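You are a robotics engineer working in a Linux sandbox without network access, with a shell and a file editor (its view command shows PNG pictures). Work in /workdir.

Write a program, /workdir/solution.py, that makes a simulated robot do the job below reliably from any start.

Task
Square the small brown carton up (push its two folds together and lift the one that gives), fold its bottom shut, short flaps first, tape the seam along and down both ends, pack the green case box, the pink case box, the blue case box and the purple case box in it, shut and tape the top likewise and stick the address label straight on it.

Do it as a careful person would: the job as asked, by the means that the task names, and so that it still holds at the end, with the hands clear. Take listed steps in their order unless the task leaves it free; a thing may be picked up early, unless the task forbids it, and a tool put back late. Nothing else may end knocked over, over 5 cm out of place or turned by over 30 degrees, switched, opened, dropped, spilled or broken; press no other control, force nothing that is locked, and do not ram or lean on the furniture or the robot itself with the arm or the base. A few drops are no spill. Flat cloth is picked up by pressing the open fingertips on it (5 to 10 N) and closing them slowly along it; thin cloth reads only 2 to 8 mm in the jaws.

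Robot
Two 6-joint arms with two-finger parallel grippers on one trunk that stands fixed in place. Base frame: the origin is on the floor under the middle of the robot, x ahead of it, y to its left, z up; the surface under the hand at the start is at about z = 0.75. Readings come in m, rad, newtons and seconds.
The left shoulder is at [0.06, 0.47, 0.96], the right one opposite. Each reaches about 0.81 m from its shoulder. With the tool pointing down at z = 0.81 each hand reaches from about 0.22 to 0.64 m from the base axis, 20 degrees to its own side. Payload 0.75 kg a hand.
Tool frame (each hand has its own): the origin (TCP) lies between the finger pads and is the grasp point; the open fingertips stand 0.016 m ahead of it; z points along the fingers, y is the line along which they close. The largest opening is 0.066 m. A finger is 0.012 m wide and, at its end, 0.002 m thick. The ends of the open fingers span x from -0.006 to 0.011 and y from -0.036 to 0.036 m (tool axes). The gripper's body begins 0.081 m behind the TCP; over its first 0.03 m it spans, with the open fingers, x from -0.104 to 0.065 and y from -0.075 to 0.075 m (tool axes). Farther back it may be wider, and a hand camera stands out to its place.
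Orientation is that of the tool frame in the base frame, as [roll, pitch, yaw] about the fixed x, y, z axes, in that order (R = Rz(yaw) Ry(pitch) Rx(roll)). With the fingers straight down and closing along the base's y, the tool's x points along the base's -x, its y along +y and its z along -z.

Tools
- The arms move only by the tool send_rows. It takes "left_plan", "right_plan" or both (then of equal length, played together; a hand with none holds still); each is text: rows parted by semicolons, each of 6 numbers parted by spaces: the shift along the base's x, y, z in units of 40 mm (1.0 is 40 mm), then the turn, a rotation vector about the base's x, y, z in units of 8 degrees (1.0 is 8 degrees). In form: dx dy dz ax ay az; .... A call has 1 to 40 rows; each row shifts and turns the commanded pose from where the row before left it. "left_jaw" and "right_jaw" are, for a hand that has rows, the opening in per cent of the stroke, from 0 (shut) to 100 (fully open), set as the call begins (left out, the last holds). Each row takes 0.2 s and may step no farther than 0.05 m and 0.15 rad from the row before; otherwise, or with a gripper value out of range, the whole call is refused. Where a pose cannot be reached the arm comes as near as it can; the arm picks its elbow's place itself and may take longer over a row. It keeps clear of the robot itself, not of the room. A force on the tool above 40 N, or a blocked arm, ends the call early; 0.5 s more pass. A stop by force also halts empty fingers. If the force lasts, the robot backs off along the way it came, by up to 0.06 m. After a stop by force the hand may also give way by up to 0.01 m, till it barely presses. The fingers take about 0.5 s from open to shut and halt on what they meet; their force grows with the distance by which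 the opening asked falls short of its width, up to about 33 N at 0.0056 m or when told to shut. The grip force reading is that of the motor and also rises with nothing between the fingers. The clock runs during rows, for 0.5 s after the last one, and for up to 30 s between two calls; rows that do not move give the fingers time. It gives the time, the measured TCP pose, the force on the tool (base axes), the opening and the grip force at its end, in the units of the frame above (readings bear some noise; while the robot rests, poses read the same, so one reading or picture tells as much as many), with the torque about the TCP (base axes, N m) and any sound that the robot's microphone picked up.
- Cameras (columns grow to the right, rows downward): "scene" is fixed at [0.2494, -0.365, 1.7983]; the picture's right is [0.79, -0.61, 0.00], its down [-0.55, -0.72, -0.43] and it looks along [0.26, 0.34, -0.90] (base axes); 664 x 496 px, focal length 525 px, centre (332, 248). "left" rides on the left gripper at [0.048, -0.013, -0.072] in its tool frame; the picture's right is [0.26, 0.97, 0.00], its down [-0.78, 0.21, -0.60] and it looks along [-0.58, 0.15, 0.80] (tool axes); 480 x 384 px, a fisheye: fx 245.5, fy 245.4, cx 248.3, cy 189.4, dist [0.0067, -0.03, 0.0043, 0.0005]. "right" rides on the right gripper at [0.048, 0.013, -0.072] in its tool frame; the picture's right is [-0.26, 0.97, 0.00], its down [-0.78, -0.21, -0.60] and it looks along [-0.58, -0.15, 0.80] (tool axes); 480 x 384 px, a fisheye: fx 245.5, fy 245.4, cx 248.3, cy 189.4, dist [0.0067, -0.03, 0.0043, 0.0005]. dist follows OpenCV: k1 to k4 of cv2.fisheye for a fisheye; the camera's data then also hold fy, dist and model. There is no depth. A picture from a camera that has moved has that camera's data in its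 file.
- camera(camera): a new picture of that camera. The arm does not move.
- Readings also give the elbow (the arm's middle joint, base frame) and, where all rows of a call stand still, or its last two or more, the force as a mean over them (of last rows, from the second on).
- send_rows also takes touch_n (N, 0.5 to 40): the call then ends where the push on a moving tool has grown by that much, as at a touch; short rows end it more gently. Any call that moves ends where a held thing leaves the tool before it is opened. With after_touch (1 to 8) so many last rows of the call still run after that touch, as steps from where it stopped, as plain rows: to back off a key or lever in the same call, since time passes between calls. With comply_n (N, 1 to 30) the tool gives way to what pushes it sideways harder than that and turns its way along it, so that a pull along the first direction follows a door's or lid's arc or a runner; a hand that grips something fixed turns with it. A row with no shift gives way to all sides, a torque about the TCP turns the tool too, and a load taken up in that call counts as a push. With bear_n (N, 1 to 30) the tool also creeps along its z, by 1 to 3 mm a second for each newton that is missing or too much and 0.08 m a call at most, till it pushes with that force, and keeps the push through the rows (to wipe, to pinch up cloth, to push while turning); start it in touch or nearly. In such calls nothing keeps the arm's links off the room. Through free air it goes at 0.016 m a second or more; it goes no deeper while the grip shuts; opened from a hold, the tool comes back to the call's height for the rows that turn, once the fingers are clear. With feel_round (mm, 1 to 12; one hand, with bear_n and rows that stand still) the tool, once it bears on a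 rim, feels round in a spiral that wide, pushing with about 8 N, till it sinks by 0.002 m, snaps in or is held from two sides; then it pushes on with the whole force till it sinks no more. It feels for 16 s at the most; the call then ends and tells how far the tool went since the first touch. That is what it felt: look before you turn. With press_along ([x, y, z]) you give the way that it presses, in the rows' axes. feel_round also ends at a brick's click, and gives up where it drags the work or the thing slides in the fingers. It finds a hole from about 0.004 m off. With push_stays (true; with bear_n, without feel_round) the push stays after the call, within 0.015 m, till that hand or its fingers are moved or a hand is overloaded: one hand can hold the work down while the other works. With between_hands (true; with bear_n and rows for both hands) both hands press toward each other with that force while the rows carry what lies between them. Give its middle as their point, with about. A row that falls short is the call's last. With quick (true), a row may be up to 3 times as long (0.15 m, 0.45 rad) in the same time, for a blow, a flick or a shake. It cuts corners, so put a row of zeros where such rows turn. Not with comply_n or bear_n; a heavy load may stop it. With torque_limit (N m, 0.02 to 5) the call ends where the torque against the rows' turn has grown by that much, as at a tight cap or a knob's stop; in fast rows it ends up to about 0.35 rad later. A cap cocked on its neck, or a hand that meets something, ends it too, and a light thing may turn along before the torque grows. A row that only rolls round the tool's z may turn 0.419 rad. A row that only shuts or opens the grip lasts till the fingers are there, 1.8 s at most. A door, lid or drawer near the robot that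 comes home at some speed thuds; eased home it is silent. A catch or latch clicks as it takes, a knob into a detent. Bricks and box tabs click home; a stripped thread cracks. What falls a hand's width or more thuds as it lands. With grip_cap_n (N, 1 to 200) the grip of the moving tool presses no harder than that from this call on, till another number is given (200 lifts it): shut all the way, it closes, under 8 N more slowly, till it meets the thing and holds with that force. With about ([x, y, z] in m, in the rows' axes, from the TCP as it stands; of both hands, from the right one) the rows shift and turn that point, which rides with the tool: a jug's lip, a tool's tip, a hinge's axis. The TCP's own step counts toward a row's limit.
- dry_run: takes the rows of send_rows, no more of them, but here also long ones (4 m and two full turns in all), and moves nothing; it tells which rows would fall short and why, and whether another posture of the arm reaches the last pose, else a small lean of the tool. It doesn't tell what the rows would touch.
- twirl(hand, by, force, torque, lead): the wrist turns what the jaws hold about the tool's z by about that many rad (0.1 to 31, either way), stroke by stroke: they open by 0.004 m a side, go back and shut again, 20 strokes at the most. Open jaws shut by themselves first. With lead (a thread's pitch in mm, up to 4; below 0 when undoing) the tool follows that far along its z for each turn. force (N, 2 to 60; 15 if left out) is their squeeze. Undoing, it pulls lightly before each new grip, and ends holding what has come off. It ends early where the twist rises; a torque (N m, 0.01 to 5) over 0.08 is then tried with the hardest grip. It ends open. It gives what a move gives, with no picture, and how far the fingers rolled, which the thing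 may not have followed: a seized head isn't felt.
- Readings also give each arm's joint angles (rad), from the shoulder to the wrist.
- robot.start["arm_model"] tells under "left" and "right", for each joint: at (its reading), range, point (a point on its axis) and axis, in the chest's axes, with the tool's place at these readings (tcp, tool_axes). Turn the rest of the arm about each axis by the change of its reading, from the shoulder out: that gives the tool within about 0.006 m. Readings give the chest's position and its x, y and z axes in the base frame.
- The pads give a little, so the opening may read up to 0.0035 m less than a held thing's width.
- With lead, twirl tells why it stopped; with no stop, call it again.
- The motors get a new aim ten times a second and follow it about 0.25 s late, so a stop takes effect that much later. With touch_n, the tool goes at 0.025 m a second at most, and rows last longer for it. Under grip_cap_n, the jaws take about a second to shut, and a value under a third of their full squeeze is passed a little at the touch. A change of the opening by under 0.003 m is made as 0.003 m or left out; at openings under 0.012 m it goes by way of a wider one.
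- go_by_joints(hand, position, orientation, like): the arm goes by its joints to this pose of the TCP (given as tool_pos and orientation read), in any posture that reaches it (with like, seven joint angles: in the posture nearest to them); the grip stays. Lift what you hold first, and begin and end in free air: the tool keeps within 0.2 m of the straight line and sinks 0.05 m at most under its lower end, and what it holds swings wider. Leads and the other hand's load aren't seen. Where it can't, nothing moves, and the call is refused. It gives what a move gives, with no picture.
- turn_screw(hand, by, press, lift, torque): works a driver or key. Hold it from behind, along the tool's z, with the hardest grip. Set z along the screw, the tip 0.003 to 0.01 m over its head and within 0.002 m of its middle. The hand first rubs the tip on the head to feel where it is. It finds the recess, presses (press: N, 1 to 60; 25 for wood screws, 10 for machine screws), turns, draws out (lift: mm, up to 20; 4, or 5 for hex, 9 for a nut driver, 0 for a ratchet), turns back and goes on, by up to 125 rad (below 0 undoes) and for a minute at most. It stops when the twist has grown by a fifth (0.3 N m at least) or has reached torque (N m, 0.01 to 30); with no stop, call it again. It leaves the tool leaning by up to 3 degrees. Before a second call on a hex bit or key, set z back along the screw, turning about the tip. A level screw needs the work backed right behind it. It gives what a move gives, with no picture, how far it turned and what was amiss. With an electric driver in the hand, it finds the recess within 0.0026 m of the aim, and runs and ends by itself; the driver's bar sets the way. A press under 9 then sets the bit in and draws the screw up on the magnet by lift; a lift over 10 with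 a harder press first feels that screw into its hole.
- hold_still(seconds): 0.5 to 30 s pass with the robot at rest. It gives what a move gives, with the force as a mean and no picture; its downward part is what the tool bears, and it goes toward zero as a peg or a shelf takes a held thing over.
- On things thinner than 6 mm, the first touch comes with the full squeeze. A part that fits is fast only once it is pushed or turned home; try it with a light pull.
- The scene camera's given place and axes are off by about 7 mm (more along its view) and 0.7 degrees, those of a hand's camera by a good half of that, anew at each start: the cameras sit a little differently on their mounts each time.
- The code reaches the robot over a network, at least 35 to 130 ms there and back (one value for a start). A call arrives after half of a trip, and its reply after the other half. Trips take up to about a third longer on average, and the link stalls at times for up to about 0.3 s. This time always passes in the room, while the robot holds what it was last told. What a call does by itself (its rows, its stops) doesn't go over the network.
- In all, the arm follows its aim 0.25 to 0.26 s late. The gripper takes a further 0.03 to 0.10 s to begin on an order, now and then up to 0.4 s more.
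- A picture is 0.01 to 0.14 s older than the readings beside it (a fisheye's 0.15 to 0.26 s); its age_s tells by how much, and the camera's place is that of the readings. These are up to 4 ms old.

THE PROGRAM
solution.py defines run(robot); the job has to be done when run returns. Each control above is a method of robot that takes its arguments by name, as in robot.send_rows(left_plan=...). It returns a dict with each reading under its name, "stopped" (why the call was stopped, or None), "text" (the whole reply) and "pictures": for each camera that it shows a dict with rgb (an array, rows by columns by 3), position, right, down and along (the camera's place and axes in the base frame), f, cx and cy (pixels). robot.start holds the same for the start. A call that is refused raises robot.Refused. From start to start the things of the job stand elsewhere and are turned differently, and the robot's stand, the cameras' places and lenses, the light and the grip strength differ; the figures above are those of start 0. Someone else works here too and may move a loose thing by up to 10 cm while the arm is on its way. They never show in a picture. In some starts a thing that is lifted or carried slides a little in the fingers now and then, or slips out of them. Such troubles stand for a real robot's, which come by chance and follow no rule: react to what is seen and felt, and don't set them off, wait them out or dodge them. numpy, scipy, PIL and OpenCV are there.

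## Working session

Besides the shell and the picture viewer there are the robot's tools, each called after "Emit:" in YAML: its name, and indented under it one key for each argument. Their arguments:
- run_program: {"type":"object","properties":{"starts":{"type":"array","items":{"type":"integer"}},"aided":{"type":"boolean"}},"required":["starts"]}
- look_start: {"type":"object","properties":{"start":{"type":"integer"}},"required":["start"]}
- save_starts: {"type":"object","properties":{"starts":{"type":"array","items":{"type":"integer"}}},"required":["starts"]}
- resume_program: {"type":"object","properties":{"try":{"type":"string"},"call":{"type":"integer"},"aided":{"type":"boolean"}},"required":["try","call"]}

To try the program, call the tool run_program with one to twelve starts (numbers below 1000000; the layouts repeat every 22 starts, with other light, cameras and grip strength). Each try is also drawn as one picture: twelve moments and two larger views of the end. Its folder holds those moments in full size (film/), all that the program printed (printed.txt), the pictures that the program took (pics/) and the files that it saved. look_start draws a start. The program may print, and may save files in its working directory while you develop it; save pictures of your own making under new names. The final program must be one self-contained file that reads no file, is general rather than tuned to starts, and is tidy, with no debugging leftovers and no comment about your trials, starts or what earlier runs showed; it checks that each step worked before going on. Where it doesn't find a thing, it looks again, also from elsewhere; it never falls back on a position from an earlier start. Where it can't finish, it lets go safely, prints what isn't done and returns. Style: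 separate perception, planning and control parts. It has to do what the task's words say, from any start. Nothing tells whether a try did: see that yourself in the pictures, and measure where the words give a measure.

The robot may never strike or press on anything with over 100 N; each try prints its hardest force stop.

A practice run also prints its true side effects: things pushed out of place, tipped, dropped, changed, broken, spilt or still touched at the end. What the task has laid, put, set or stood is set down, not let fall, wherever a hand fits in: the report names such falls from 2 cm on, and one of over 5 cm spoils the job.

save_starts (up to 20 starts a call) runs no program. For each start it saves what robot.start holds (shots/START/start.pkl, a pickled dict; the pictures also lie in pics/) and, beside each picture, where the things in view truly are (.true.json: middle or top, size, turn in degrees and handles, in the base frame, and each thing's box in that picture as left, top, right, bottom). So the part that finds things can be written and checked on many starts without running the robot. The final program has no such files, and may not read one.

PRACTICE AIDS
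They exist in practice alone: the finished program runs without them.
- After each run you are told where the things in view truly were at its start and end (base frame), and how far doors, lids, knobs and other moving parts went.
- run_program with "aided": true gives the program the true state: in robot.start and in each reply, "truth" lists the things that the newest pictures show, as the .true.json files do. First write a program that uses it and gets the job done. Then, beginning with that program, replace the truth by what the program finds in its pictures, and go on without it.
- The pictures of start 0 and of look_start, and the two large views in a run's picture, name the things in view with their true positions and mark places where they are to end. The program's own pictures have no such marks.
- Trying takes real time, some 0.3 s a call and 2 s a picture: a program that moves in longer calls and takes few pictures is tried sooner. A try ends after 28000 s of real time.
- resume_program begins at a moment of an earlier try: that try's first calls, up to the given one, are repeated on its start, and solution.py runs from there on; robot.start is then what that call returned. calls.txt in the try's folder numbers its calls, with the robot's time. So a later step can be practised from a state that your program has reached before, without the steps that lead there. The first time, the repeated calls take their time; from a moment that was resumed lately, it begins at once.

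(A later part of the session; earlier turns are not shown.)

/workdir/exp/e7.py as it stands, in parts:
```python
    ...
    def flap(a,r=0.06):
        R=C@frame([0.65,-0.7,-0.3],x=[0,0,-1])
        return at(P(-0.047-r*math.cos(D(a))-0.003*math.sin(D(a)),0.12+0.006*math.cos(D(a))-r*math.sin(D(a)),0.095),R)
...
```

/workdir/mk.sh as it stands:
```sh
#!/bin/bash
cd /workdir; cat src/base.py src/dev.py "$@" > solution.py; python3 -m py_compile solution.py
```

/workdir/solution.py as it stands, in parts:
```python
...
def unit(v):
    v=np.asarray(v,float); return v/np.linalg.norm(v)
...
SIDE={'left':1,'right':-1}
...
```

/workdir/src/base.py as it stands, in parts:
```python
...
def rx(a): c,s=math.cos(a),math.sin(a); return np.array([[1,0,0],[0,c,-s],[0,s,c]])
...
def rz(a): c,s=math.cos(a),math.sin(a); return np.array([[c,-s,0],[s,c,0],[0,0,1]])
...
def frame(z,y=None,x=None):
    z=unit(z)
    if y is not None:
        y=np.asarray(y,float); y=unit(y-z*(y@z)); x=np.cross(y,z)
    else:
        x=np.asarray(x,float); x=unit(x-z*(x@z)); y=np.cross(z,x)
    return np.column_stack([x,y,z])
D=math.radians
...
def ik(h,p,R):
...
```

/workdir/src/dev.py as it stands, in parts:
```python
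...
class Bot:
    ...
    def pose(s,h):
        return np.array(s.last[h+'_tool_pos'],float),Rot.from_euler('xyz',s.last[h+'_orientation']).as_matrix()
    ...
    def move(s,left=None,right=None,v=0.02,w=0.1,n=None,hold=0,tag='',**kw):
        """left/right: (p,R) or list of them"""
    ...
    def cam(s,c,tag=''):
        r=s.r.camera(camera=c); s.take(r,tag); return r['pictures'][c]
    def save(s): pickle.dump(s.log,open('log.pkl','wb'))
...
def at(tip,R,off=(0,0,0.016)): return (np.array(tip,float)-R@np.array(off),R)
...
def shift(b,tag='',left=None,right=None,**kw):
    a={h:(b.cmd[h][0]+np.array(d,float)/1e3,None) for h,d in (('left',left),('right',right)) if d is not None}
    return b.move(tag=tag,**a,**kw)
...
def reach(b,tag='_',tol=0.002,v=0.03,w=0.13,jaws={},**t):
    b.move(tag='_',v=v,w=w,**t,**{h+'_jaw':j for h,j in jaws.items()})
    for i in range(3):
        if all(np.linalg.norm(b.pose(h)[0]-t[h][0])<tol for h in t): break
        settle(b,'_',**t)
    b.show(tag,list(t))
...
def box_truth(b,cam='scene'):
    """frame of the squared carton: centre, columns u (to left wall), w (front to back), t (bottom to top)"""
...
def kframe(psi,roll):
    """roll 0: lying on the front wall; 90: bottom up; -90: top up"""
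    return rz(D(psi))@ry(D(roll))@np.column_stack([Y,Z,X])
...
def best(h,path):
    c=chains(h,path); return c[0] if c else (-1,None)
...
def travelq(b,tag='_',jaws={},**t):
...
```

```bash
cd /workdir && cat > tools/mock.py <<'EOF'
"""kinematic stand-in: python3 tools/mock.py RUN LOGINDEX  (runs solution.py; truth and pictures are frozen from that log entry on)"""
import sys,pickle,glob,os,numpy as np
from scipy.spatial.transform import Rotation as Rot
G={}; exec(open('/workdir/src/base.py').read(),G)
L=pickle.load(open(glob.glob('/workdir/runs/%s*/log.pkl'%sys.argv[1])[0],'rb')); n=int(sys.argv[2]); n%=len(L)
class Refused(Exception): pass
class R:
    Refused=Refused
    def __init__(s):
        s.base=dict(next(e[1] for e in L[n::-1] if 'left_tool_pos' in e[1]))
        s.p={h:(np.array(s.base[h+'_tool_pos']),Rot.from_euler('xyz',s.base[h+'_orientation']).as_matrix()) for h in G['SIDE']}
        s.q={h:np.delete(np.array(s.base[h+'_joint angles']),2) for h in s.p}; s.t=0; s.start=s.read(); s.start['pictures']=L[0][1].get('pictures',{})
    def read(s):
        d=dict(s.base,stopped=None,text='',time_s=s.t)
        for h,(p,M) in s.p.items():
            d[h+'_tool_pos']=list(p); d[h+'_orientation']=list(Rot.from_matrix(M).as_euler('xyz')); d[h+'_joint angles']=list(np.insert(s.q[h],2,0)); d[h+'_contact_force']=[0,0,0]
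        return d
    def send_rows(s,**k):
        for h in s.p:
            if h+'_plan' not in k: continue
            rows=[np.array(r.split(),float) for r in k[h+'_plan'].split(';')]; assert len(rows)<=40; bad=0
            for r in rows:
                d=r[:3]*.04; w=np.radians(r[3:]*8); assert np.linalg.norm(d)<=.05 and np.linalg.norm(w)<=.15,(d,w)
                s.p[h]=(s.p[h][0]+d,Rot.from_rotvec(w).as_matrix()@s.p[h][1]); S=G['ik'](h,*s.p[h])
                if S:
                    q=min(S,key=lambda q:np.abs(q-s.q[h]).sum())
                    if np.abs(q-s.q[h]).max()>0.6: print('   !! jump',h,np.degrees(s.q[h]).astype(int),np.degrees(q).astype(int))
                    s.q[h]=q
                else: bad+=1
            if bad: print('   !! out of reach',h,bad,'of',len(rows),np.degrees(s.q[h]).astype(int))
        s.t+=.2*len(rows)+.5; return s.read()
    def go_by_joints(s,hand,position,orientation,like=None):
        s.p[hand]=(np.array(position),Rot.from_euler('xyz',orientation).as_matrix()); S=G['ik'](hand,*s.p[hand]); q0=s.q[hand] if like is None else np.delete(like,2)
        s.q[hand]=min(S,key=lambda q:np.abs(q-q0).sum()); return s.read()
    def hold_still(s,seconds): return s.read()
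    def camera(s,camera):
        d=s.read(); order=L[n:]+L[n::-1]
        e=next((e[1] for e in order if camera in e[1].get('pictures',{}) and e[1].get('truth')),None) or next(e[1] for e in order if camera in e[1].get('pictures',{}))
        d['pictures']=e['pictures']; d['truth']=e.get('truth',[]); return d
os.makedirs('/tmp/mock',exist_ok=True); os.chdir('/tmp/mock')
import runpy; runpy.run_path('/workdir/solution.py')['run'](R())
EOF
cat > /tmp/a.py <<'EOF'
exec(open('/workdir/src/base.py').read()); exec(open('/workdir/src/dev.py').read())
c=np.array([.488,-.183,.839]);K=kframe(0,0)
c1=np.array([0.44,-0.15,0.886]); psi=35
PIN=np.array([0,.087,-.105]); FOOT=np.array([0,-.087,.1355])
def hand(p,Kf,sg,extra=0): return (p,frame(Kf[:,2],y=sg*Kf[:,1])@rx(D(extra)*sg))
K1=kframe(psi,90); foot1=c1+K1@FOOT
def path(sg):
    p0=c+K@PIN; P=[]
    Kh=kframe(psi,52); ph=foot1+Kh@(PIN-FOOT)+Z*0.015
    for f in np.linspace(0,1,9): P.append(hand(p0+(ph-p0)*[f,f,min(1,f*1.2)],kframe(psi*f,52*f),sg,12*(1-f)))
    for r in np.linspace(52,90,7): Kf=kframe(psi,r); P.append(hand(foot1+Kf@(PIN-FOOT)-Z*0.004,Kf,sg))
    return P
for p in path(1): print(p[0],p[1][:,2],[np.degrees(q).astype(int) for q in ik('right',*p)])
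EOF
python3 /tmp/a.py
```

```text
[ 0.383 -0.183  0.926] [ 0.9781  0.     -0.2079] [array([  66,   19,  128, -104,   67, -121]), array([ 66,  19, 128,  75, -67,  58])]
[ 0.3801 -0.1859  0.9464] [ 0.9535  0.073  -0.2924] [array([  64,   11,  131, -103,   58, -128]), array([ 64,  11, 131,  76, -58,  51])]
[ 0.3772 -0.1888  0.9668] [ 0.9164  0.141  -0.3746] [array([  62,    3,  132, -100,   49, -137]), array([ 62,   3, 132,  79, -49,  42])]
[ 0.3743 -0.1917  0.9873] [ 0.8677  0.2023 -0.454 ] [array([  59,   -3,  131,  -92,   40, -151]), array([ 59,  -3, 131,  87, -40,  28])]
[ 0.3714 -0.1946  1.0077] [ 0.8088  0.255  -0.5299] [array([  56,   -9,  129,  -77,   33, -172]), array([ 56,  -9, 129, 102, -33,   7])]
[ 0.3685 -0.1975  1.0281] [ 0.7411  0.2976 -0.6018] [array([ 53, -13, 126, -55,  30, 161]), array([ 53, -13, 126, 124, -30, -18])]
[ 0.3656 -0.2004  1.0485] [ 0.6665  0.3287 -0.6691] [array([ 49, -15, 121, -33,  32, 134]), array([ 49, -15, 121, 146, -32, -45])]
[ 0.3627 -0.2033  1.0621] [ 0.5869  0.3474 -0.7314] [array([ 46, -15, 116, -17,  38, 115]), array([ 46, -15, 116, 162, -38, -64])]
[ 0.3598 -0.2062  1.0621] [ 0.5043  0.3531 -0.788 ] [array([ 44, -14, 113,  -8,  43, 103]), array([ 44, -14, 113, 171, -43, -76])]
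[ 0.3598 -0.2062  1.0431] [ 0.5043  0.3531 -0.788 ] [array([ 44, -14, 116,  -8,  40, 103]), array([ 44, -14, 116, 171, -40, -76])]
[ 0.3866 -0.1874  1.0425] [ 0.43    0.3011 -0.8511] [array([ 42,  -5, 105,  -5,  48, 100]), array([ 42,  -5, 105, 174, -48, -79])]
[ 0.4133 -0.1687  1.0383] [ 0.3505  0.2454 -0.9038] [array([41,  4, 92, -3, 58, 97])]
[ 0.4394 -0.1504  1.0305] [ 0.2667  0.1867 -0.9455] [array([40, 14, 78, -2, 67, 96])]
[ 0.4646 -0.1328  1.0193] [ 0.1796  0.1258 -0.9757] [array([40, 25, 62, -1, 79, 95])]
[ 0.4887 -0.1159  1.0047] [ 0.0904  0.0633 -0.9939] [array([39, 39, 40,  0, 93, 94])]
[ 0.5113 -0.1001  0.987 ] [ 0.  0. -1.] []
```

```bash
cd /workdir && python3 - <<'EOF'
s=open('exp/e13.py').read()
s=s.replace("P.append(hand(foot1+Kf@(PIN-FOOT)-Z*0.004,Kf,sg))","e=(r-52)/38; P.append(hand(foot1+Kf@(PIN-FOOT-[0,0.018*e,0])-Z*0.004,Kf,sg,-20*e))")
open('exp/e13.py','w').write(s)
EOF
./mk.sh exp/e13.py; python3 tools/mock.py 021 2
```

```text
   K [ 488 -184  838] psi -0 t [ 1. -0. -0.] th [89.6] bb0 bt0 fb0 lb0 rb0 rt0
[(1, -1, array([ 0.9781,  0.    , -0.2079])), (-1, np.float64(0.5266094979644391), array([ 0.9781,  0.    , -0.2079]))]
[[  66   19  128 -104   67   58]
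 [  44  -14  113   -8   43  -76]
 [  40   29   64   -1   66  -84]]
pre    #4 t7 | R 318 -183 926 e(0 0 0) r(0 0 0) F(0 0 0) g0.0 
in     #6 t8 | R 383 -183 926 e(0 0 0) r(0 0 0) F(0 0 0) g0.0 
grip   #7 t10 | R 383 -183 926 e(0 0 0) r(0 0 0) F(0 0 0) g0.0 
   K [ 488 -184  838] psi -0 t [ 1. -0. -0.] th [89.6] bb0 bt0 fb0 lb0 rb0 rt0
lift   #9 t12 | R 371 -195 1008 e(0 0 0) r(0 0 0) F(0 0 0) g0.0 
   K [ 488 -184  838] psi -0 t [ 1. -0. -0.] th [89.6] bb0 bt0 fb0 lb0 rb0 rt0
hang   #11 t14 | R 360 -206 1062 e(0 0 0) r(0 0 0) F(0 0 0) g0.0 
   K [ 488 -184  838] psi -0 t [ 1. -0. -0.] th [89.6] bb0 bt0 fb0 lb0 rb0 rt0
arc    #13 t17 | R 432 -155 1028 e(0 0 0) r(0 0 0) F(0 0 0) g0.0 
   K [ 488 -184  838] psi -0 t [ 1. -0. -0.] th [89.6] bb0 bt0 fb0 lb0 rb0 rt0
stand  #15 t19 | R 497 -110 987 e(0 0 0) r(0 0 0) F(0 0 0) g0.0 
   K [ 488 -184  838] psi -0 t [ 1. -0. -0.] th [89.6] bb0 bt0 fb0 lb0 rb0 rt0
open   #17 t21 | R 497 -110 987 e(0 0 0) r(0 0 0) F(0 0 0) g0.0 
out    #18 t22 | R 497 -110 1047 e(0 0 0) r(0 0 0) F(0 0 0) g0.0 
   K [ 488 -184  838] psi -0 t [ 1. -0. -0.] th [89.6] bb0 bt0 fb0 lb0 rb0 rt0
```

Emit:
resume_program:
  try: "019_start1"
  call: 48
  aided: true

```text
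start 1: the program ran to its end; ended at 85 s after 23 calls; force stops 0; side effects: none; picture: runs/023_start1/film.png
truly, at the start (base frame, m): green case box middle [0.346, 0.102, 0.769], turned -41.0 degrees; small brown carton inside top [0.435, -0.085, 0.838], turned -90.0 degrees; pink case box middle [0.376, 0.24, 0.769], turned 170.0 degrees; blue case box middle [0.487, 0.139, 0.769], turned 90.0 degrees; purple case box middle [0.692, -0.273, 0.769], turned -83.0 degrees; address label middle [0.625, 0.16, 0.825], turned -90.0 degrees; small brown carton back bottom flap middle [0.386, -0.255, 0.762], turned to 0.0 degrees (shut 90.0, open 0.0); small brown carton front bottom flap middle [0.386, -0.085, 0.752], turned to 0.0 degrees (shut 90.0, open 0.0); small brown carton back wall middle [0.48, -0.255, 0.762], turned to 178.0 degrees (shut 90.0, open 0.0); small brown carton left bottom flap middle [0.39, -0.05, 0.759], turned to 0.0 degrees (shut 90.0, open 0.0); small brown carton left wall middle [0.48, -0.05, 0.759], turned to 2.0 degrees (shut 90.0, open 0.0); small brown carton back top flap middle [0.574, -0.255, 0.762], turned to 0.0 degrees (shut 90.0, open 0.0); small brown carton front top flap middle [0.574, -0.085, 0.752], turned to 0.0 degrees (shut 90.0, open 0.0); small brown carton left top flap middle [0.57, -0.05, 0.759], turned to 0.0 degrees (shut 90.0, open 0.0); red tape gun middle [0.499, -0.503, 0.779], turned 5.0 degrees; label feeder middle [0.651, 0.16, 0.787], turned -90.0 degrees
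truly, at the end (base frame, m): small brown carton middle [0.376, -0.166, 0.886], turned -59.0 degrees; green case box middle [0.346, 0.102, 0.769], turned -41.0 degrees; small brown carton inside top [0.451, -0.121, 0.931], turned -59.0 degrees; pink case box middle [0.376, 0.24, 0.769], turned 170.0 degrees; blue case box middle [0.487, 0.139, 0.769], turned 90.0 degrees; purple case box middle [0.692, -0.273, 0.769], turned -83.0 degrees; address label middle [0.625, 0.16, 0.825], turned -90.0 degrees; small brown carton back bottom flap middle [0.529, -0.086, 0.98], turned to 1.3 degrees (shut 90.0, open 0.0); small brown carton right bottom flap middle [0.516, -0.23, 0.976], turned to 0.0 degrees (shut 90.0, open 0.0); small brown carton front bottom flap middle [0.376, -0.166, 0.98], turned to 0.1 degrees (shut 90.0, open 0.0); small brown carton left bottom flap middle [0.391, -0.021, 0.976], turned to 0.0 degrees (shut 90.0, open 0.0); small brown carton back wall middle [0.53, -0.086, 0.886], turned to 93.6 degrees (shut 90.0, open 0.0); small brown carton right wall middle [0.516, -0.23, 0.886], turned to 86.4 degrees (shut 90.0, open 0.0); small brown carton left wall middle [0.391, -0.021, 0.886], turned to 86.4 degrees (shut 90.0, open 0.0); small brown carton back top flap middle [0.53, -0.086, 0.793], turned to 0.7 degrees (shut 90.0, open 0.0); small brown carton right top flap middle [0.516, -0.23, 0.797], turned to -0.0 degrees (shut 90.0, open 0.0)
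truly, parts that move: small brown carton back bottom flap turns from 90 (shut) to 0 (open) degrees: 0 at the start, -4.6 to 7.6 on the way, 1.3 at the end; small brown carton front bottom flap turns from 90 (shut) to 0 (open) degrees: 0 at the start, 0 to 0.1 on the way, 0.1 at the end; small brown carton back wall turns from 90 (shut) to 0 (open) degrees: 178 at the start, 89.3 to 178 on the way, 93.6 at the end; small brown carton left bottom flap turns from 90 (shut) to 0 (open) degrees: 0 at the start, 0 to 0 on the way, 0 at the end; small brown carton left wall turns from 90 (shut) to 0 (open) degrees: 2 at the start, 2 to 90.7 on the way, 86.4 at the end; small brown carton back top flap turns from 90 (shut) to 0 (open) degrees: 0 at the start, 0 to 0.7 on the way, 0.7 at the end; small brown carton front top flap turns from 90 (shut) to 0 (open) degrees: 0 at the start, 0 to 0 on the way, 0 at the end; small brown carton left top flap turns from 90 (shut) to 0 (open) degrees: 0 at the start, 0 to 0 on the way, 0 at the end
   K [ 488 -184  838] psi -0 t [ 1. -0. -0.] th [89.6] bb0 bt0 fb0 lb0 rb0 rt0
[(1, -1, array([ 0.9781,  0.    , -0.2079])), (-1, np.float64(0.5266094979644391), array([ 0.9781,  0.    , -0.2079]))]
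[[  66   19  128 -104   67   58]
 [  44  -14  113   -8   43  -76]
 [  40   29   64   -1   66  -84]]
pre    #5 t64 | R 318 -184 926 e(4 -1 21) r(1 -2 0) F(1 0 2) g46.1 
in     #9 t66 | R 383 -183 926 e(0 -2 18) r(0 -2 1) F(-2 -7 2) g46.1 
grip   #10 t71 | R 385 -180 928 e(2 0 20) r(-1 -3 1) F(-3 -3 7) g5.8 
   K [ 488 -182  839] psi -0 t [ 1. -0. -0.] th [90.6] bb-3 bt0 fb0 lb0 rb0 rt0
lift   #12 t74 | R 372 -196 1011 e(1 -1 4) r(-1 -1 0) F(0 1 -6) g3.2 
   K [ 423 -181  886] psi 16 t [ 0.87  0.25 -0.43] th [90.7] bb-4 bt0 fb0 lb0 rb0 rt0
hang   #14 t76 | R 361 -207 1072 e(1 0 10) r(1 -1 0) F(-4 -3 -6) g2.9 
   K [ 348 -199  939] psi 33 t [ 0.51  0.38 -0.77] th [89.7] bb-1 bt0 fb0 lb0 rb0 rt0
arc    #16 t79 | R 433 -157 1041 e(0 -1 13) r(2 -1 0) F(-8 -6 -5) g3.2 
   K [ 399 -162  913] psi 31 t [ 0.39  0.25 -0.89] th [86.2] bb0 bt0 fb0 lb0 rb0 rt0
stand  #18 t82 | R 498 -112 1004 e(2 -2 17) r(2 -1 0) F(-8 -8 0) g3.6 
   K [ 436 -137  895] psi 30 t [ 0.12  0.07 -0.99] th [86.5] bb7 bt0 fb0 lb0 rb0 rt0
open   #20 t83 | R 498 -112 1002 e(2 -2 15) r(2 -1 0) F(-2 -2 0) g32.8 
out    #21 t85 | R 497 -112 1058 e(1 -2 11) r(2 -1 -1) F(-12 -10 -7) g32.8 
   K [ 454 -126  886] psi 30 t [ 0. -0. -1.] th [86.4] bb1 bt0 fb0 lb0 rb0 rt0
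```

```bash
cd /workdir
tail -3 runs/023_start1/calls.txt
cat >> src/dev.py <<'EOF'
def stand_frame(b,cam='scene'):
    c,K=box_truth(b,cam); s=unit([K[0,0],K[1,0],0]); return c,s,np.cross(Z,s)
def choose(h,make,opts):
    r=[(best(h,make(o)),o) for o in opts]; (m,Q),o=max(r,key=lambda t:t[0][0]); return m,Q,o
EOF
cat > exp/e14.py <<'EOF'
def run(robot):
    b=Bot(robot)
    shift(b,'_',None,[-60,-120,30],n=6)
    c,s,n=stand_frame(b)
    def tip(h,phi,sg,r=0.06,out=0.0):
        e=s*SIDE[h]; a=D(phi); nrm=e*math.cos(a)+Z*math.sin(a)
        p=c+Z*0.047+e*0.12+r*(-e*math.sin(a)+Z*math.cos(a))+nrm*(0.0035+0.004+out)
        pit=D(np.interp(phi,[0,90,135],[35,50,66] if h=='left' else [50,58,68]))
        return at(p,frame(-e*math.cos(pit)-Z*math.sin(pit),y=sg*n))
    sg={};Q={}
    for h in SIDE:
        m,q,sg[h]=choose(h,lambda g:[tip(h,0,g,out=0.03)]+[tip(h,f,g) for f in range(0,136,15)],(1,-1)); Q[h]=q[0]; print(h,m,sg[h],np.degrees(q[[0,-1]]).astype(int))
    pre={h:tip(h,0,sg[h],out=0.03) for h in SIDE}
    up={h:min(ik(h,pre[h][0]+s*SIDE[h]*0.03+Z*0.02,pre[h][1]),key=lambda q:np.abs(q-Q[h]).sum()) for h in SIDE}
    travelq(b,jaws={'left':50,'right':50},**up); reach(b,'pre',**pre); box_truth(b)
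    def go(phis,tag): b.move(tag=tag,v=0.012,w=0.06,**{h:[tip(h,f,sg[h]) for f in phis] for h in SIDE}); box_truth(b)
    go([0,15,30,45],'45'); go([60,75,90],'90'); go([75,60,45,30],'back')
    go([45,60,75,90,105,115],'115'); go([100,85,70,55],'back')
    go([70,85,100,115,125,135],'135'); b.cam('left'); b.cam('right'); go([120,105,90,75,60],'back')
    shift(b,'out',s*70+Z*60,-s*50+Z*60+n*30,n=5); box_truth(b); b.cam('left'); b.cam('right')
    b.save()
EOF
./mk.sh exp/e14.py; python3 tools/mock.py 023 -2 | grep -v '^   K'
```

```text
69 84.6 s send_rows
70 84.7 s camera
71 84.8 s camera
left 0.19833821571907453 -1 [[ 53   9 105  30  11 -33]
 [ 55  45  50   2  59  -5]]
right 0.3480152368871672 1 [[   9   42   43   38  106 -103]
 [  24   35   68   22   79 -100]]
pre    #4 t6 | L 369 22 1002 e(0 0 0) r(0 0 0) F(0 0 0) g0.0 | R 537 -272 1005 e(0 0 0) r(0 0 0) F(0 0 0) g32.8 
45     #6 t8 | L 407 -44 992 e(0 0 0) r(0 0 0) F(0 0 0) g0.0 | R 499 -206 994 e(0 0 0) r(0 0 0) F(0 0 0) g32.8 
90     #8 t10 | L 419 -65 953 e(0 0 0) r(0 0 0) F(0 0 0) g0.0 | R 488 -185 954 e(0 0 0) r(0 0 0) F(0 0 0) g32.8 
back   #10 t12 | L 400 -32 999 e(0 0 0) r(0 0 0) F(0 0 0) g0.0 | R 506 -218 1002 e(0 0 0) r(0 0 0) F(0 0 0) g32.8 
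115    #12 t15 | L 419 -65 928 e(0 0 0) r(0 0 0) F(0 0 0) g0.0 | R 488 -186 929 e(0 0 0) r(0 0 0) F(0 0 0) g32.8 
back   #14 t17 | L 411 -51 985 e(0 0 0) r(0 0 0) F(0 0 0) g0.0 | R 495 -199 987 e(0 0 0) r(0 0 0) F(0 0 0) g32.8 
135    #16 t20 | L 415 -58 911 e(0 0 0) r(0 0 0) F(0 0 0) g0.0 | R 492 -194 911 e(0 0 0) r(0 0 0) F(0 0 0) g32.8 Traceback (most recent call last):
  File "/workdir/tools/mock.py", line 41, in <module>
    import runpy; runpy.run_path('/workdir/solution.py')['run'](R())
                  ~~~~~~~~~~~~~~~~~~~~~~~~~~~~~~~~~~~~~~~~~~~~~^^^^^
  File "/workdir/solution.py", line 269, in run
    go([70,85,100,115,125,135],'135'); b.cam('left'); b.cam('right'); go([120,105,90,75,60],'back')
                                       ~~~~~^^^^^^^^
  File "/workdir/solution.py", line 97, in cam
    r=s.r.camera(camera=c); s.take(r,tag); return r['pictures'][c]
  File "/workdir/tools/mock.py", line 38, in camera
    e=next((e[1] for e in order if camera in e[1].get('pictures',{}) and e[1].get('truth')),None) or next(e[1] for e in order if camera in e[1].get('pictures',{}))
                                                                                                     ~~~~^^^^^^^^^^^^^^^^^^^^^^^^^^^^^^^^^^^^^^^^^^^^^^^^^^^^^^^^^^
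StopIteration
```

```bash
cd /workdir && python3 - <<'EOF'
s=open('tools/mock.py').read()
s=s.replace("or next(e[1] for e in order if camera in e[1].get('pictures',{}))","or next((e[1] for e in order if camera in e[1].get('pictures',{})),{'pictures':{camera:None}})")
open('tools/mock.py','w').write(s)
EOF
python3 tools/mock.py 023 -2 | grep -v '^   K' | tail -3
```

```text
135    #16 t20 | L 415 -58 911 e(0 0 0) r(0 0 0) F(0 0 0) g0.0 | R 492 -194 911 e(0 0 0) r(0 0 0) F(0 0 0) g32.8 
back   #20 t22 | L 412 -54 981 e(0 0 0) r(0 0 0) F(0 0 0) g0.0 | R 494 -196 983 e(0 0 0) r(0 0 0) F(0 0 0) g32.8 
out    #22 t24 | L 378 7 1041 e(0 0 0) r(0 0 0) F(0 0 0) g0.0 | R 493 -254 1043 e(0 0 0) r(0 0 0) F(0 0 0) g32.8 
```

Emit:
resume_program:
  try: "023_start1"
  call: 69
  aided: true

```text
start 1: the program ran to its end; ended at 112 s after 26 calls; force stops 0; side effects: none; picture: runs/024_start1/film.png
truly, at the start (base frame, m): green case box middle [0.346, 0.102, 0.769], turned -41.0 degrees; small brown carton inside top [0.435, -0.085, 0.838], turned -90.0 degrees; pink case box middle [0.376, 0.24, 0.769], turned 170.0 degrees; blue case box middle [0.487, 0.139, 0.769], turned 90.0 degrees; purple case box middle [0.692, -0.273, 0.769], turned -83.0 degrees; address label middle [0.625, 0.16, 0.825], turned -90.0 degrees; small brown carton back bottom flap middle [0.386, -0.255, 0.762], turned to 0.0 degrees (shut 90.0, open 0.0); small brown carton front bottom flap middle [0.386, -0.085, 0.752], turned to 0.0 degrees (shut 90.0, open 0.0); small brown carton back wall middle [0.48, -0.255, 0.762], turned to 178.0 degrees (shut 90.0, open 0.0); small brown carton left bottom flap middle [0.39, -0.05, 0.759], turned to 0.0 degrees (shut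 90.0, open 0.0); small brown carton left wall middle [0.48, -0.05, 0.759], turned to 2.0 degrees (shut 90.0, open 0.0); small brown carton back top flap middle [0.574, -0.255, 0.762], turned to 0.0 degrees (shut 90.0, open 0.0); small brown carton front top flap middle [0.574, -0.085, 0.752], turned to 0.0 degrees (shut 90.0, open 0.0); small brown carton left top flap middle [0.57, -0.05, 0.759], turned to 0.0 degrees (shut 90.0, open 0.0); red tape gun middle [0.499, -0.503, 0.779], turned 5.0 degrees; label feeder middle [0.651, 0.16, 0.787], turned -90.0 degrees
truly, at the end (base frame, m): small brown carton middle [0.378, -0.164, 0.886], turned -61.0 degrees; green case box middle [0.346, 0.102, 0.769], turned -41.0 degrees; small brown carton inside top [0.455, -0.123, 0.931], turned -61.0 degrees; pink case box middle [0.376, 0.24, 0.769], turned 170.0 degrees; blue case box middle [0.487, 0.139, 0.769], turned 90.0 degrees; purple case box middle [0.692, -0.273, 0.769], turned -83.0 degrees; address label middle [0.625, 0.16, 0.825], turned -90.0 degrees; small brown carton right bottom flap middle [0.497, -0.198, 0.952], turned to 63.6 degrees (shut 90.0, open 0.0); small brown carton left bottom flap middle [0.416, -0.055, 0.947], turned to 71.4 degrees (shut 90.0, open 0.0); small brown carton right wall middle [0.515, -0.233, 0.886], turned to 87.7 degrees (shut 90.0, open 0.0); small brown carton left wall middle [0.398, -0.019, 0.886], turned to 87.7 degrees (shut 90.0, open 0.0); small brown carton front bottom flap middle [0.378, -0.165, 0.98], turned to -1.5 degrees (shut 90.0, open 0.0); small brown carton back bottom flap middle [0.534, -0.087, 0.98], turned to -0.1 degrees (shut 90.0, open 0.0); small brown carton back wall middle [0.534, -0.087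, 0.886], turned to 92.3 degrees (shut 90.0, open 0.0); small brown carton right top flap middle [0.514, -0.233, 0.797], turned to -0.0 degrees (shut 90.0, open 0.0); small brown carton left top flap middle [0.398, -0.019, 0.797], turned to 0.0 degrees (shut 90.0, open 0.0)
truly, parts that move: small brown carton back bottom flap turns from 90 (shut) to 0 (open) degrees: 0 at the start, -4.6 to 7.6 on the way, -0.1 at the end; small brown carton front bottom flap turns from 90 (shut) to 0 (open) degrees: 0 at the start, -1.9 to 0.1 on the way, -1.5 at the end; small brown carton back wall turns from 90 (shut) to 0 (open) degrees: 178 at the start, 89.3 to 178 on the way, 92.3 at the end; small brown carton left bottom flap turns from 90 (shut) to 0 (open) degrees: 0 at the start, 0 to 135.4 on the way, 71.4 at the end; small brown carton left wall turns from 90 (shut) to 0 (open) degrees: 2 at the start, 2 to 90.7 on the way, 87.7 at the end; small brown carton back top flap turns from 90 (shut) to 0 (open) degrees: 0 at the start, 0 to 0.7 on the way, 0.7 at the end; small brown carton front top flap turns from 90 (shut) to 0 (open) degrees: 0 at the start, 0 to 0 on the way, 0 at the end; small brown carton left top flap turns from 90 (shut) to 0 (open) degrees: 0 at the start, 0 to 0 on the way, 0 at the end
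   K [ 454 -126  886] psi 30 t [ 0. -0. -1.] th [86.4] bb1 bt0 fb0 lb0 rb0 rt0
left 0.19833821571907512 -1 [[ 53   9 105  30  11 -33]
 [ 55  45  50   2  59  -5]]
right 0.3480152368871672 1 [[   9   42   43   38  106 -103]
 [  24   35   68   22   79 -100]]
pre    #5 t92 | L 369 21 1001 e(-2 5 -7) r(0 1 -1) F(-6 8 0) g33.1 | R 536 -272 1006 e(4 -1 -12) r(0 2 -1) F(20 3 3) g32.8 
   K [ 453 -126  886] psi 30 t [ 0.  0. -1.] th [86.4] bb1 fb0 lb0 lt0 rb0 rt0
45     #7 t94 | L 407 -37 988 e(0 7 -3) r(0 1 0) F(-8 14 -1) g32.8 | R 508 -215 985 e(9 -9 -9) r(0 1 -2) F(19 -1 4) g32.8 
   K [ 453 -126  886] psi 31 t [ 0.  0. -1.] th [86.4] bb0 fb0 lb33 lt0 rb32 rt0
90     #9 t96 | L 422 -60 956 e(4 4 3) r(0 0 0) F(-8 14 2) g33.1 | R 497 -194 957 e(9 -9 3) r(0 0 -2) F(16 -1 10) g32.4 
   K [ 454 -126  886] psi 31 t [-0. -0. -1.] th [87.5] bb-1 fb-1 lb79 lt0 rb79 rt0
back   #11 t98 | L 400 -33 978 e(1 -2 -21) r(2 2 -1) F(8 -12 0) g33.1 | R 506 -216 1002 e(-1 2 1) r(0 0 0) F(-16 -4 -4) g32.8 
   K [ 448 -122  886] psi 31 t [ 0.  0. -1.] th [87.5] bb-1 fb-1 lb40 lt0 rb39 rt0
115    #13 t102 | L 432 -56 955 e(13 8 27) r(-3 -1 2) F(-12 24 12) g33.1 | R 496 -191 951 e(8 -5 22) r(1 -1 -1) F(10 -2 18) g32.8 
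   K [ 457 -124  886] psi 28 t [-0. -0. -1.] th [87.7] bb0 fb-1 lb81 lt0 rb88 rt0
back   #15 t104 | L 411 -51 965 e(1 -1 -20) r(1 1 0) F(8 -12 2) g32.8 | R 495 -198 988 e(-1 1 1) r(0 0 0) F(-14 -5 -3) g32.8 
   K [ 454 -124  886] psi 28 t [-0. -0. -1.] th [87.8] bb0 fb-1 lb64 lt0 rb46 rt0
135    #17 t107 | L 414 -56 911 e(0 1 0) r(0 0 0) F(-10 12 1) g32.8 | R 493 -189 922 e(1 5 11) r(1 0 0) F(3 3 7) g32.8 
   K [ 456 -126  886] psi 28 t [-0. -0. -1.] th [87.7] bb0 fb-1 lb135 lt0 rb122 rt0
back   #21 t110 | L 411 -54 957 e(-1 0 -24) r(2 2 -1) F(9 -12 0) g33.1 | R 494 -195 984 e(0 1 1) r(0 0 0) F(-15 -4 -3) g32.8 
   K [ 456 -126  886] psi 28 t [ 0. -0. -1.] th [87.7] bb0 fb-1 lb74 lt0 rb63 rt0
out    #23 t111 | L 380 2 1025 e(2 -5 -16) r(1 1 0) F(6 -10 1) g33.1 | R 497 -253 1028 e(4 2 -15) r(-1 2 0) F(-2 0 -6) g32.8 
   K [ 456 -126  886] psi 28 t [ 0. -0. -1.] th [87.7] bb0 fb-1 lb71 lt0 rb63 rt0
```

```bash
cd /workdir
tail -3 runs/024_start1/calls.txt
cat > exp/e15.py <<'EOF'
def run(robot):
    b=Bot(robot)
    c,s,n=stand_frame(b)
    def tip(h,phi,sg,r=0.062,out=0.0):
        e=-n*SIDE[h]; a=D(phi); nrm=e*math.cos(a)+Z*math.sin(a)
        p=c+Z*0.0505+e*0.085+r*(-e*math.sin(a)+Z*math.cos(a))+nrm*(0.0035+0.004+out)+s*(0.06 if h=='left' else 0.0)
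        if h=='left':
            z=unit(-s+n*0.25); pit=D(40); return at(p,frame(z*math.cos(pit)-Z*math.sin(pit),y=sg*n))
        pit=D(np.interp(phi,[0,90],[35,45])); return at(p,frame(-e*math.cos(pit)-Z*math.sin(pit),y=sg*s))
    sg={};Q={}
    for h in SIDE:
        m,q,sg[h]=choose(h,lambda g:[tip(h,0,g,out=0.03)]+[tip(h,f,g) for f in range(0,100,15)],(-1,) if h=='left' else (1,)); Q[h]=q[0]; print(h,m,sg[h],np.degrees(q[[0,-1]]).astype(int),tip(h,0,sg[h])[1][:,0])
    pre={h:tip(h,0,sg[h],out=0.03) for h in SIDE}
    up={h:min(ik(h,pre[h][0]+Z*0.06+s*0.03*(h=='left'),pre[h][1]),key=lambda q:np.abs(q-Q[h]).sum()) for h in SIDE}
    shift(b,'_',s*30+Z*30,n*60+Z*40,n=3)
    travelq(b,jaws={'left':0,'right':50},**up); reach(b,'pre',**pre); box_truth(b)
    def go(phis,tag): b.move(tag=tag,v=0.012,w=0.06,**{h:[tip(h,f,sg[h]) for f in phis] for h in SIDE}); box_truth(b)
    go([0,15,30],'30'); go([45,60],'60'); go([75,90],'90'); go([100],'100'); go([110],'110'); b.cam('left'); b.cam('right'); go([100,90,75,60,45,30,15],'back')
    shift(b,'out',s*70+Z*60,Z*50+n*60,n=5); box_truth(b); b.cam('left'); b.cam('right')
    b.save()
EOF
./mk.sh exp/e15.py; python3 tools/mock.py 024 -3 | grep -v '^   K'
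```

```text
93 111.3 s camera
94 111.4 s camera
95 111.5 s camera
left 0.49566976537961593 -1 [[ 36  41  49  37  52 -43]
 [ 46  35  71  41  34 -46]] [-0.3067  0.5778 -0.7563]
right 0.3649973042283852 1 [[ 57 -15 133 -67  25  83]
 [ 47   7 113 -41  20  53]] [-0.5066 -0.2689 -0.8192]
pre    #4 t8 | L 533 -3 1009 e(0 0 0) r(0 0 0) F(0 0 0) g33.1 | R 336 -189 1008 e(0 0 0) r(0 0 0) F(0 0 0) g32.8 
30     #6 t9 | L 478 -33 1005 e(0 0 0) r(0 0 0) F(0 0 0) g33.1 | R 392 -160 1004 e(0 0 0) r(0 0 0) F(0 0 0) g32.8 
60     #8 t11 | L 456 -44 985 e(0 0 0) r(0 0 0) F(0 0 0) g33.1 | R 415 -148 985 e(0 0 0) r(0 0 0) F(0 0 0) g32.8 
90     #10 t12 | L 445 -50 955 e(0 0 0) r(0 0 0) F(0 0 0) g33.1 | R 426 -142 956 e(0 0 0) r(0 0 0) F(0 0 0) g32.8 
100    #12 t13 | L 445 -50 944 e(0 0 0) r(0 0 0) F(0 0 0) g33.1 | R 426 -142 945 e(0 0 0) r(0 0 0) F(0 0 0) g32.8 
110    #14 t13 | L 446 -50 933 e(0 0 0) r(0 0 0) F(0 0 0) g33.1 | R 425 -142 934 e(0 0 0) r(0 0 0) F(0 0 0) g32.8 
back   #18 t16 | L 492 -25 1009 e(0 0 0) r(0 0 0) F(0 0 0) g33.1 | R 377 -168 1008 e(0 0 0) r(0 0 0) F(0 0 0) g32.8 
out    #20 t18 | L 460 37 1069 e(0 0 0) r(0 0 0) F(0 0 0) g33.1 | R 324 -196 1058 e(0 0 0) r(0 0 0) F(0 0 0) g32.8 
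```

Emit:
resume_program:
  try: "024_start1"
  call: 92
  aided: true

```text
start 1: the program ran to its end; ended at 132 s after 24 calls; force stops 0; side effects: none; picture: runs/025_start1/film.png
truly, at the start (base frame, m): green case box middle [0.346, 0.102, 0.769], turned -41.0 degrees; small brown carton inside top [0.435, -0.085, 0.838], turned -90.0 degrees; pink case box middle [0.376, 0.24, 0.769], turned 170.0 degrees; blue case box middle [0.487, 0.139, 0.769], turned 90.0 degrees; purple case box middle [0.692, -0.273, 0.769], turned -83.0 degrees; address label middle [0.625, 0.16, 0.825], turned -90.0 degrees; small brown carton back bottom flap middle [0.386, -0.255, 0.762], turned to 0.0 degrees (shut 90.0, open 0.0); small brown carton front bottom flap middle [0.386, -0.085, 0.752], turned to 0.0 degrees (shut 90.0, open 0.0); small brown carton back wall middle [0.48, -0.255, 0.762], turned to 178.0 degrees (shut 90.0, open 0.0); small brown carton left bottom flap middle [0.39, -0.05, 0.759], turned to 0.0 degrees (shut 90.0, open 0.0); small brown carton left wall middle [0.48, -0.05, 0.759], turned to 2.0 degrees (shut 90.0, open 0.0); small brown carton back top flap middle [0.574, -0.255, 0.762], turned to 0.0 degrees (shut 90.0, open 0.0); small brown carton front top flap middle [0.574, -0.085, 0.752], turned to 0.0 degrees (shut 90.0, open 0.0); small brown carton left top flap middle [0.57, -0.05, 0.759], turned to 0.0 degrees (shut 90.0, open 0.0); red tape gun middle [0.499, -0.503, 0.779], turned 5.0 degrees; label feeder middle [0.651, 0.16, 0.787], turned -90.0 degrees
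truly, at the end (base frame, m): small brown carton middle [0.466, -0.104, 0.886], turned -21.0 degrees; green case box middle [0.346, 0.102, 0.769], turned -41.0 degrees; small brown carton inside top [0.498, -0.023, 0.931], turned -21.0 degrees; pink case box middle [0.376, 0.24, 0.769], turned 170.0 degrees; blue case box middle [0.487, 0.139, 0.769], turned 90.0 degrees; purple case box middle [0.692, -0.273, 0.769], turned -83.0 degrees; address label middle [0.625, 0.16, 0.825], turned -90.0 degrees; small brown carton back bottom flap middle [0.535, 0.056, 0.98], turned to -0.3 degrees (shut 90.0, open 0.0); small brown carton left bottom flap middle [0.424, 0.004, 0.947], turned to 70.9 degrees (shut 90.0, open 0.0); small brown carton front bottom flap middle [0.466, -0.103, 0.98], turned to 0.9 degrees (shut 90.0, open 0.0); small brown carton right bottom flap middle [0.579, -0.053, 0.953], turned to 63.0 degrees (shut 90.0, open 0.0); small brown carton back wall middle [0.535, 0.056, 0.886], turned to 92.1 degrees (shut 90.0, open 0.0); small brown carton left wall middle [0.387, 0.02, 0.886], turned to 87.9 degrees (shut 90.0, open 0.0); small brown carton right wall middle [0.614, -0.068, 0.886], turned to 87.9 degrees (shut 90.0, open 0.0); small brown carton back top flap middle [0.533, 0.052, 0.793], turned to 5.9 degrees (shut 90.0, open 0.0); small brown carton left top flap middle [0.386, 0.021, 0.796], turned to -1.1 degrees (shut 90.0, open 0.0)
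truly, parts that move: small brown carton back bottom flap turns from 90 (shut) to 0 (open) degrees: 0 at the start, -1.8 to 6.2 on the way, -0.3 at the end; small brown carton front bottom flap turns from 90 (shut) to 0 (open) degrees: 0 at the start, -1.9 to 6.1 on the way, 0.9 at the end; small brown carton back wall turns from 90 (shut) to 0 (open) degrees: 178 at the start, 89.7 to 178 on the way, 92.1 at the end; small brown carton left bottom flap turns from 90 (shut) to 0 (open) degrees: 0 at the start, 0 to 135.4 on the way, 70.9 at the end; small brown carton left wall turns from 90 (shut) to 0 (open) degrees: 2 at the start, 2 to 90.3 on the way, 87.9 at the end; small brown carton back top flap turns from 90 (shut) to 0 (open) degrees: 0 at the start, 0 to 17.6 on the way, 5.9 at the end; small brown carton front top flap turns from 90 (shut) to 0 (open) degrees: 0 at the start, -4.7 to 1.2 on the way, 0.5 at the end; small brown carton left top flap turns from 90 (shut) to 0 (open) degrees: 0 at the start, -1.3 to 0 on the way, -1.1 at the end
   K [ 456 -126  886] psi 28 t [ 0. -0. -1.] th [87.7] bb0 fb-1 lb71 lt0 rb63 rt0
left 0.49566976537961593 -1 [[ 36  41  49  37  52 -43]
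 [ 46  35  71  41  34 -46]] [-0.3067  0.5778 -0.7563]
right 0.3649973042283852 1 [[ 57 -15 133 -67  25  83]
 [ 47   7 113 -41  20  53]] [-0.5066 -0.2689 -0.8192]
pre    #5 t120 | L 534 -2 1011 e(-1 7 10) r(-1 0 0) F(-12 10 -2) g0.0 | R 335 -189 1009 e(-3 0 28) r(-3 -1 -1) F(-1 3 4) g32.8 
   K [ 456 -126  886] psi 28 t [ 0.  0. -1.] th [87.7] bb0 bt0 fb-1 ft1 lb71 rb63
30     #7 t122 | L 493 -17 997 e(15 15 -7) r(0 0 2) F(18 -5 2) g0.0 | R 387 -166 1022 e(-4 -6 18) r(-4 0 -1) F(-11 -13 -2) g32.0 
   K [ 497 -131  886] psi 50 t [-0.  0. -1.] th [89.5] bb4 bt0 fb6 ft0 lb71 lt0 rb63
60     #9 t124 | L 502 -2 997 e(46 43 12) r(-1 -1 6) F(24 6 8) g0.0 | R 411 -160 1007 e(-3 -12 22) r(-4 -1 -2) F(-18 -23 5) g31.0 
   K [ 518 -114  886] psi 55 t [-0.   -0.01 -1.  ] th [89.5] bb4 bt9 fb6 ft-1 lb71 lt0 rb63
90     #11 t125 | L 509 6 994 e(63 56 39) r(-2 -3 7) F(17 21 18) g0.0 | R 424 -156 978 e(-2 -14 22) r(-5 0 -2) F(-19 -26 6) g30.6 
   K [ 528 -105  885] psi 56 t [-0.01 -0.01 -1.  ] th [90.3] bb6 fb4 ft-4 lb71 lt0 rb63
100    #13 t126 | L 512 8 993 e(67 58 49) r(-3 -4 8) F(19 20 19) g0.0 | R 428 -154 978 e(1 -12 33) r(-4 -1 -2) F(-17 -21 16) g30.2 
   K [ 531 -104  884] psi 56 t [-0.01 -0.02 -1.  ] th [90.3] bb6 fb4 ft-4 lb71 lt0 rb63
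110    #15 t127 | L 513 7 993 e(67 56 60) r(-5 -4 9) F(17 21 24) g0.0 | R 428 -155 971 e(3 -12 37) r(-3 -2 -2) F(-15 -20 19) g30.2 
   K [ 532 -104  884] psi 56 t [-0.01 -0.02 -1.  ] th [90.3] bb6 fb4 ft-4 lb71 lt-1 rb63
back   #19 t130 | L 492 -16 1017 e(-1 9 8) r(0 0 0) F(-12 10 -4) g0.0 | R 378 -169 1020 e(0 -1 12) r(-4 0 -1) F(5 7 0) g32.8 
   K [ 496 -122  898] psi 52 t [-0.02  0.08 -1.  ] th [89.1] bb1 bt5 fb3 ft-1 lb71 lt-1 rb63
out    #21 t132 | L 463 39 1064 e(3 2 -4) r(0 1 0) F(9 -9 2) g0.0 | R 323 -194 1076 e(-1 1 18) r(-4 0 -1) F(5 7 2) g32.8 
   K [500 -24 886] psi 68 t [-0. -0. -1.] th [87.9] bb0 bt5 fb0 ft0 lb70 lt-1 rb63
```

```bash
cd /workdir
cat > tools/geo.py <<'EOF'
exec(open('/workdir/src/base.py').read()); exec(open('/workdir/src/dev.py').read())
def finger_pts(g,sd):
    P=[]
    for d in np.linspace(0,0.086,30):
        yi=g/2+0.087*d; yo=g/2+0.002+0.384*min(d,0.062); xw=0.006+0.287*min(d,0.07)
        for y in np.linspace(yi,yo,3):
            for x in np.linspace(-xw,xw,5): P.append((x,sd*y,0.016-d))
    return np.array(P)
def blk(x,y,z,k=7): return np.array([(a,b,c) for a in np.linspace(*x,k) for b in np.linspace(*y,k) for c in np.linspace(*z,k)])
def parts(g):
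    return {'f+':finger_pts(g,1),'f-':finger_pts(g,-1),'rail':blk((-.025,.025),(-.075,.075),(-.07,-.10),9),'eye':blk((.025,.065),(-.028,.028),(-.07,-.10)),'d405':blk((-.11,-.04),(-.03,.03),(-.10,-.145)),'wrist':blk((-.03,.03),(-.03,.03),(-.1,-.22))}
def sweep(pose,g,c,s,n,which):
    """angle ranges (deg, about the flap's hinge) that the hand's parts take up in the flap's swept room; c = body centre"""
    e,lat,half,hw,hz={'L':(s,n,.12,.082,.047),'R':(-s,n,.12,.082,.047),'N':(n,s,.085,.119,.0505),'F':(-n,s,.085,.119,.0505)}[which]
    o={}
    for k,P in parts(g).items():
        W=pose[0]+P@pose[1].T-(c+e*half+Z*hz); a=-W@e; z=W[:,2]; r=np.hypot(a,z); m=(np.abs(W@lat)<hw)&(r<.086)
        if m.any():
            ph=np.degrees(np.arctan2(a,z))[m]; o[k]=(round(ph.min()),round((ph+np.degrees(np.arcsin(np.minimum(1,.0035/r[m])))).max()),round(r[m][ph.argmax()]*1e3),round(r[m].min()*1e3))
    return o
EOF
cat > /tmp/a.py <<'EOF'
exec(open('/workdir/tools/geo.py').read())
c=np.array([.454,-.126,.886]); s=rz(D(30))@Y; n=np.cross(Z,s)
def fork(tip,pit,rho,sg,yaw=0):
    hd=rz(D(yaw))@-s; z=hd*math.cos(D(pit))-Z*math.sin(D(pit)); up=Z*math.cos(D(pit))+hd*math.sin(D(pit)); side=np.cross(hd,Z)
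    y=side*math.cos(D(rho))+up*math.sin(D(rho)); R=frame(z,y=sg*y)
    return at(tip,R,(0,-sg*.034,.016))
for pit in (32,42):
  print('pitch',pit)
  for rho,nn in ((15,.050),(40,.044),(65,.038),(90,.032),(105,.028),(120,.024)):
    tip=c+s*.068+n*nn+Z*(.047-.010); p=fork(tip,pit,rho,-1)
    print(rho,'x',np.round(p[1][:,0],1),'L',sweep(p,.066,c,s,n,'L'),'N',sweep(p,.066,c,s,n,'N'),'F',sweep(p,.066,c,s,n,'F'),[np.degrees(q).astype(int)[3:] for q in ik('left',*p)][:1])
EOF
python3 /tmp/a.py
```

```text
pitch 32
15 x [-0.5  0.3 -0.8] L {'f+': (-170, 267, 3, 2), 'rail': (-81, 0, 64, 37), 'eye': (-107, -50, 37, 37), 'wrist': (-66, -16, 86, 67)} N {'f+': (46, 125, 37, 33), 'f-': (-97, -21, 76, 29), 'rail': (-35, -19, 74, 74)} F {} [array([-48,   5,  65])]
40 x [-0.8  0.  -0.6] L {'f+': (-180, 234, 8, 2), 'rail': (-94, 8, 81, 37), 'eye': (-82, -30, 40, 37), 'd405': (-20, -17, 85, 85), 'wrist': (-59, -18, 84, 67)} N {'f+': (59, 120, 42, 31), 'f-': (-40, 4, 81, 24), 'rail': (-30, 15, 79, 69)} F {} [array([-24,   6,  66])]
65 x [-0.9 -0.3 -0.4] L {'f+': (-164, 264, 3, 1), 'f-': (13, 60, 85, 78), 'rail': (-96, 9, 86, 37), 'eye': (-53, -2, 60, 37), 'd405': (-30, -16, 86, 77), 'wrist': (-49, -17, 86, 67)} N {'f+': (71, 116, 45, 30), 'f-': (-10, 35, 47, 38), 'rail': (-4, 27, 85, 69), 'eye': (-7, 1, 71, 69)} F {} [array([-6,  7, 72])]
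90 x [-0.9 -0.5 -0. ] L {'f+': (-110, 216, 2, 2), 'rail': (-89, 7, 81, 37), 'eye': (-37, 7, 81, 44), 'd405': (-42, -17, 85, 70), 'wrist': (-39, -17, 85, 70)} N {'f+': (67, 111, 49, 33), 'f-': (20, 56, 73, 64), 'rail': (20, 26, 84, 82), 'eye': (-10, 25, 74, 69)} F {} [array([ 7,  8, 81])]
105 x [-0.8 -0.6  0.2] L {'f+': (-171, 258, 3, 1), 'f-': (17, 50, 86, 83), 'rail': (-94, 9, 85, 37), 'eye': (-33, 9, 86, 48), 'd405': (-63, -18, 84, 67), 'wrist': (-45, -17, 86, 68)} N {'f+': (60, 108, 53, 32), 'f-': (47, 63, 85, 81), 'eye': (2, 33, 85, 73)} F {} [array([16,  8, 87])]
120 x [-0.6 -0.7  0.4] L {'f+': (-163, 264, 3, 2), 'f-': (5, 65, 86, 71), 'rail': (-96, 9, 85, 37), 'eye': (-29, 9, 86, 52), 'd405': (-84, -19, 82, 67), 'wrist': (-52, -17, 85, 67)} N {'f+': (53, 107, 68, 33), 'eye': (10, 34, 86, 70)} F {'f-': (31, 67, 78, 77)} [array([25,  8, 92])]
pitch 42
15 x [-0.5  0.4 -0.7] L {'f+': (-57, 111, 50, 4), 'rail': (-58, 11, 73, 41), 'eye': (-88, -30, 42, 41), 'wrist': (-48, -12, 85, 71)} N {'f+': (38, 124, 37, 33), 'f-': (-99, -19, 83, 28), 'rail': (-40, 39, 76, 60)} F {} [array([-9, 21, 26])]
40 x [-0.8  0.1 -0.6] L {'f+': (-70, 164, 50, 2), 'rail': (-72, 16, 86, 41), 'eye': (-60, -13, 47, 41), 'wrist': (-42, -13, 84, 71)} N {'f+': (50, 119, 42, 31), 'f-': (-44, 4, 84, 21), 'rail': (-31, 37, 80, 60), 'eye': (-21, -18, 64, 64)} F {} [array([-5, 23, 47])]
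65 x [-0.9 -0.2 -0.3] L {'f+': (-65, 148, 51, 3), 'f-': (51, 55, 86, 85), 'rail': (-75, 16, 85, 41), 'eye': (-37, 9, 69, 43), 'd405': (-14, -12, 85, 85), 'wrist': (-33, -11, 86, 73)} N {'f+': (62, 115, 45, 32), 'f-': (-9, 41, 41, 33), 'rail': (-4, 46, 83, 60), 'eye': (-30, 13, 60, 60)} F {} [array([-1, 25, 67])]
90 x [-0.9 -0.5 -0. ] L {'f+': (-44, 106, 52, 8), 'rail': (-67, 11, 74, 41), 'eye': (-23, 15, 82, 53), 'd405': (-26, -15, 82, 77), 'wrist': (-24, -15, 82, 77)} N {'f+': (49, 111, 49, 34), 'f-': (21, 61, 69, 59), 'rail': (20, 36, 84, 75), 'eye': (-11, 27, 68, 62)} F {} [array([ 2, 26, 87])]
105 x [-0.7 -0.6  0.2] L {'f+': (-57, 107, 52, 4), 'rail': (-73, 16, 85, 41), 'eye': (-19, 16, 86, 57), 'd405': (-46, -12, 85, 71), 'wrist': (-30, -11, 86, 74)} N {'f+': (43, 108, 53, 33), 'f-': (46, 69, 84, 77), 'rail': (30, 39, 73, 70), 'eye': (-4, 34, 70, 60)} F {} [array([ 4, 26, 99])]
120 x [-0.6 -0.7  0.4] L {'f+': (-68, 152, 51, 2), 'f-': (18, 63, 86, 79), 'rail': (-75, 15, 84, 41), 'eye': (-15, 16, 85, 61), 'd405': (-67, -11, 86, 71), 'wrist': (-35, -11, 86, 72)} N {'f+': (40, 107, 68, 35), 'rail': (36, 47, 82, 79), 'eye': (5, 39, 79, 69)} F {'f-': (32, 71, 75, 75)} [array([  7,  25, 110])]
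```

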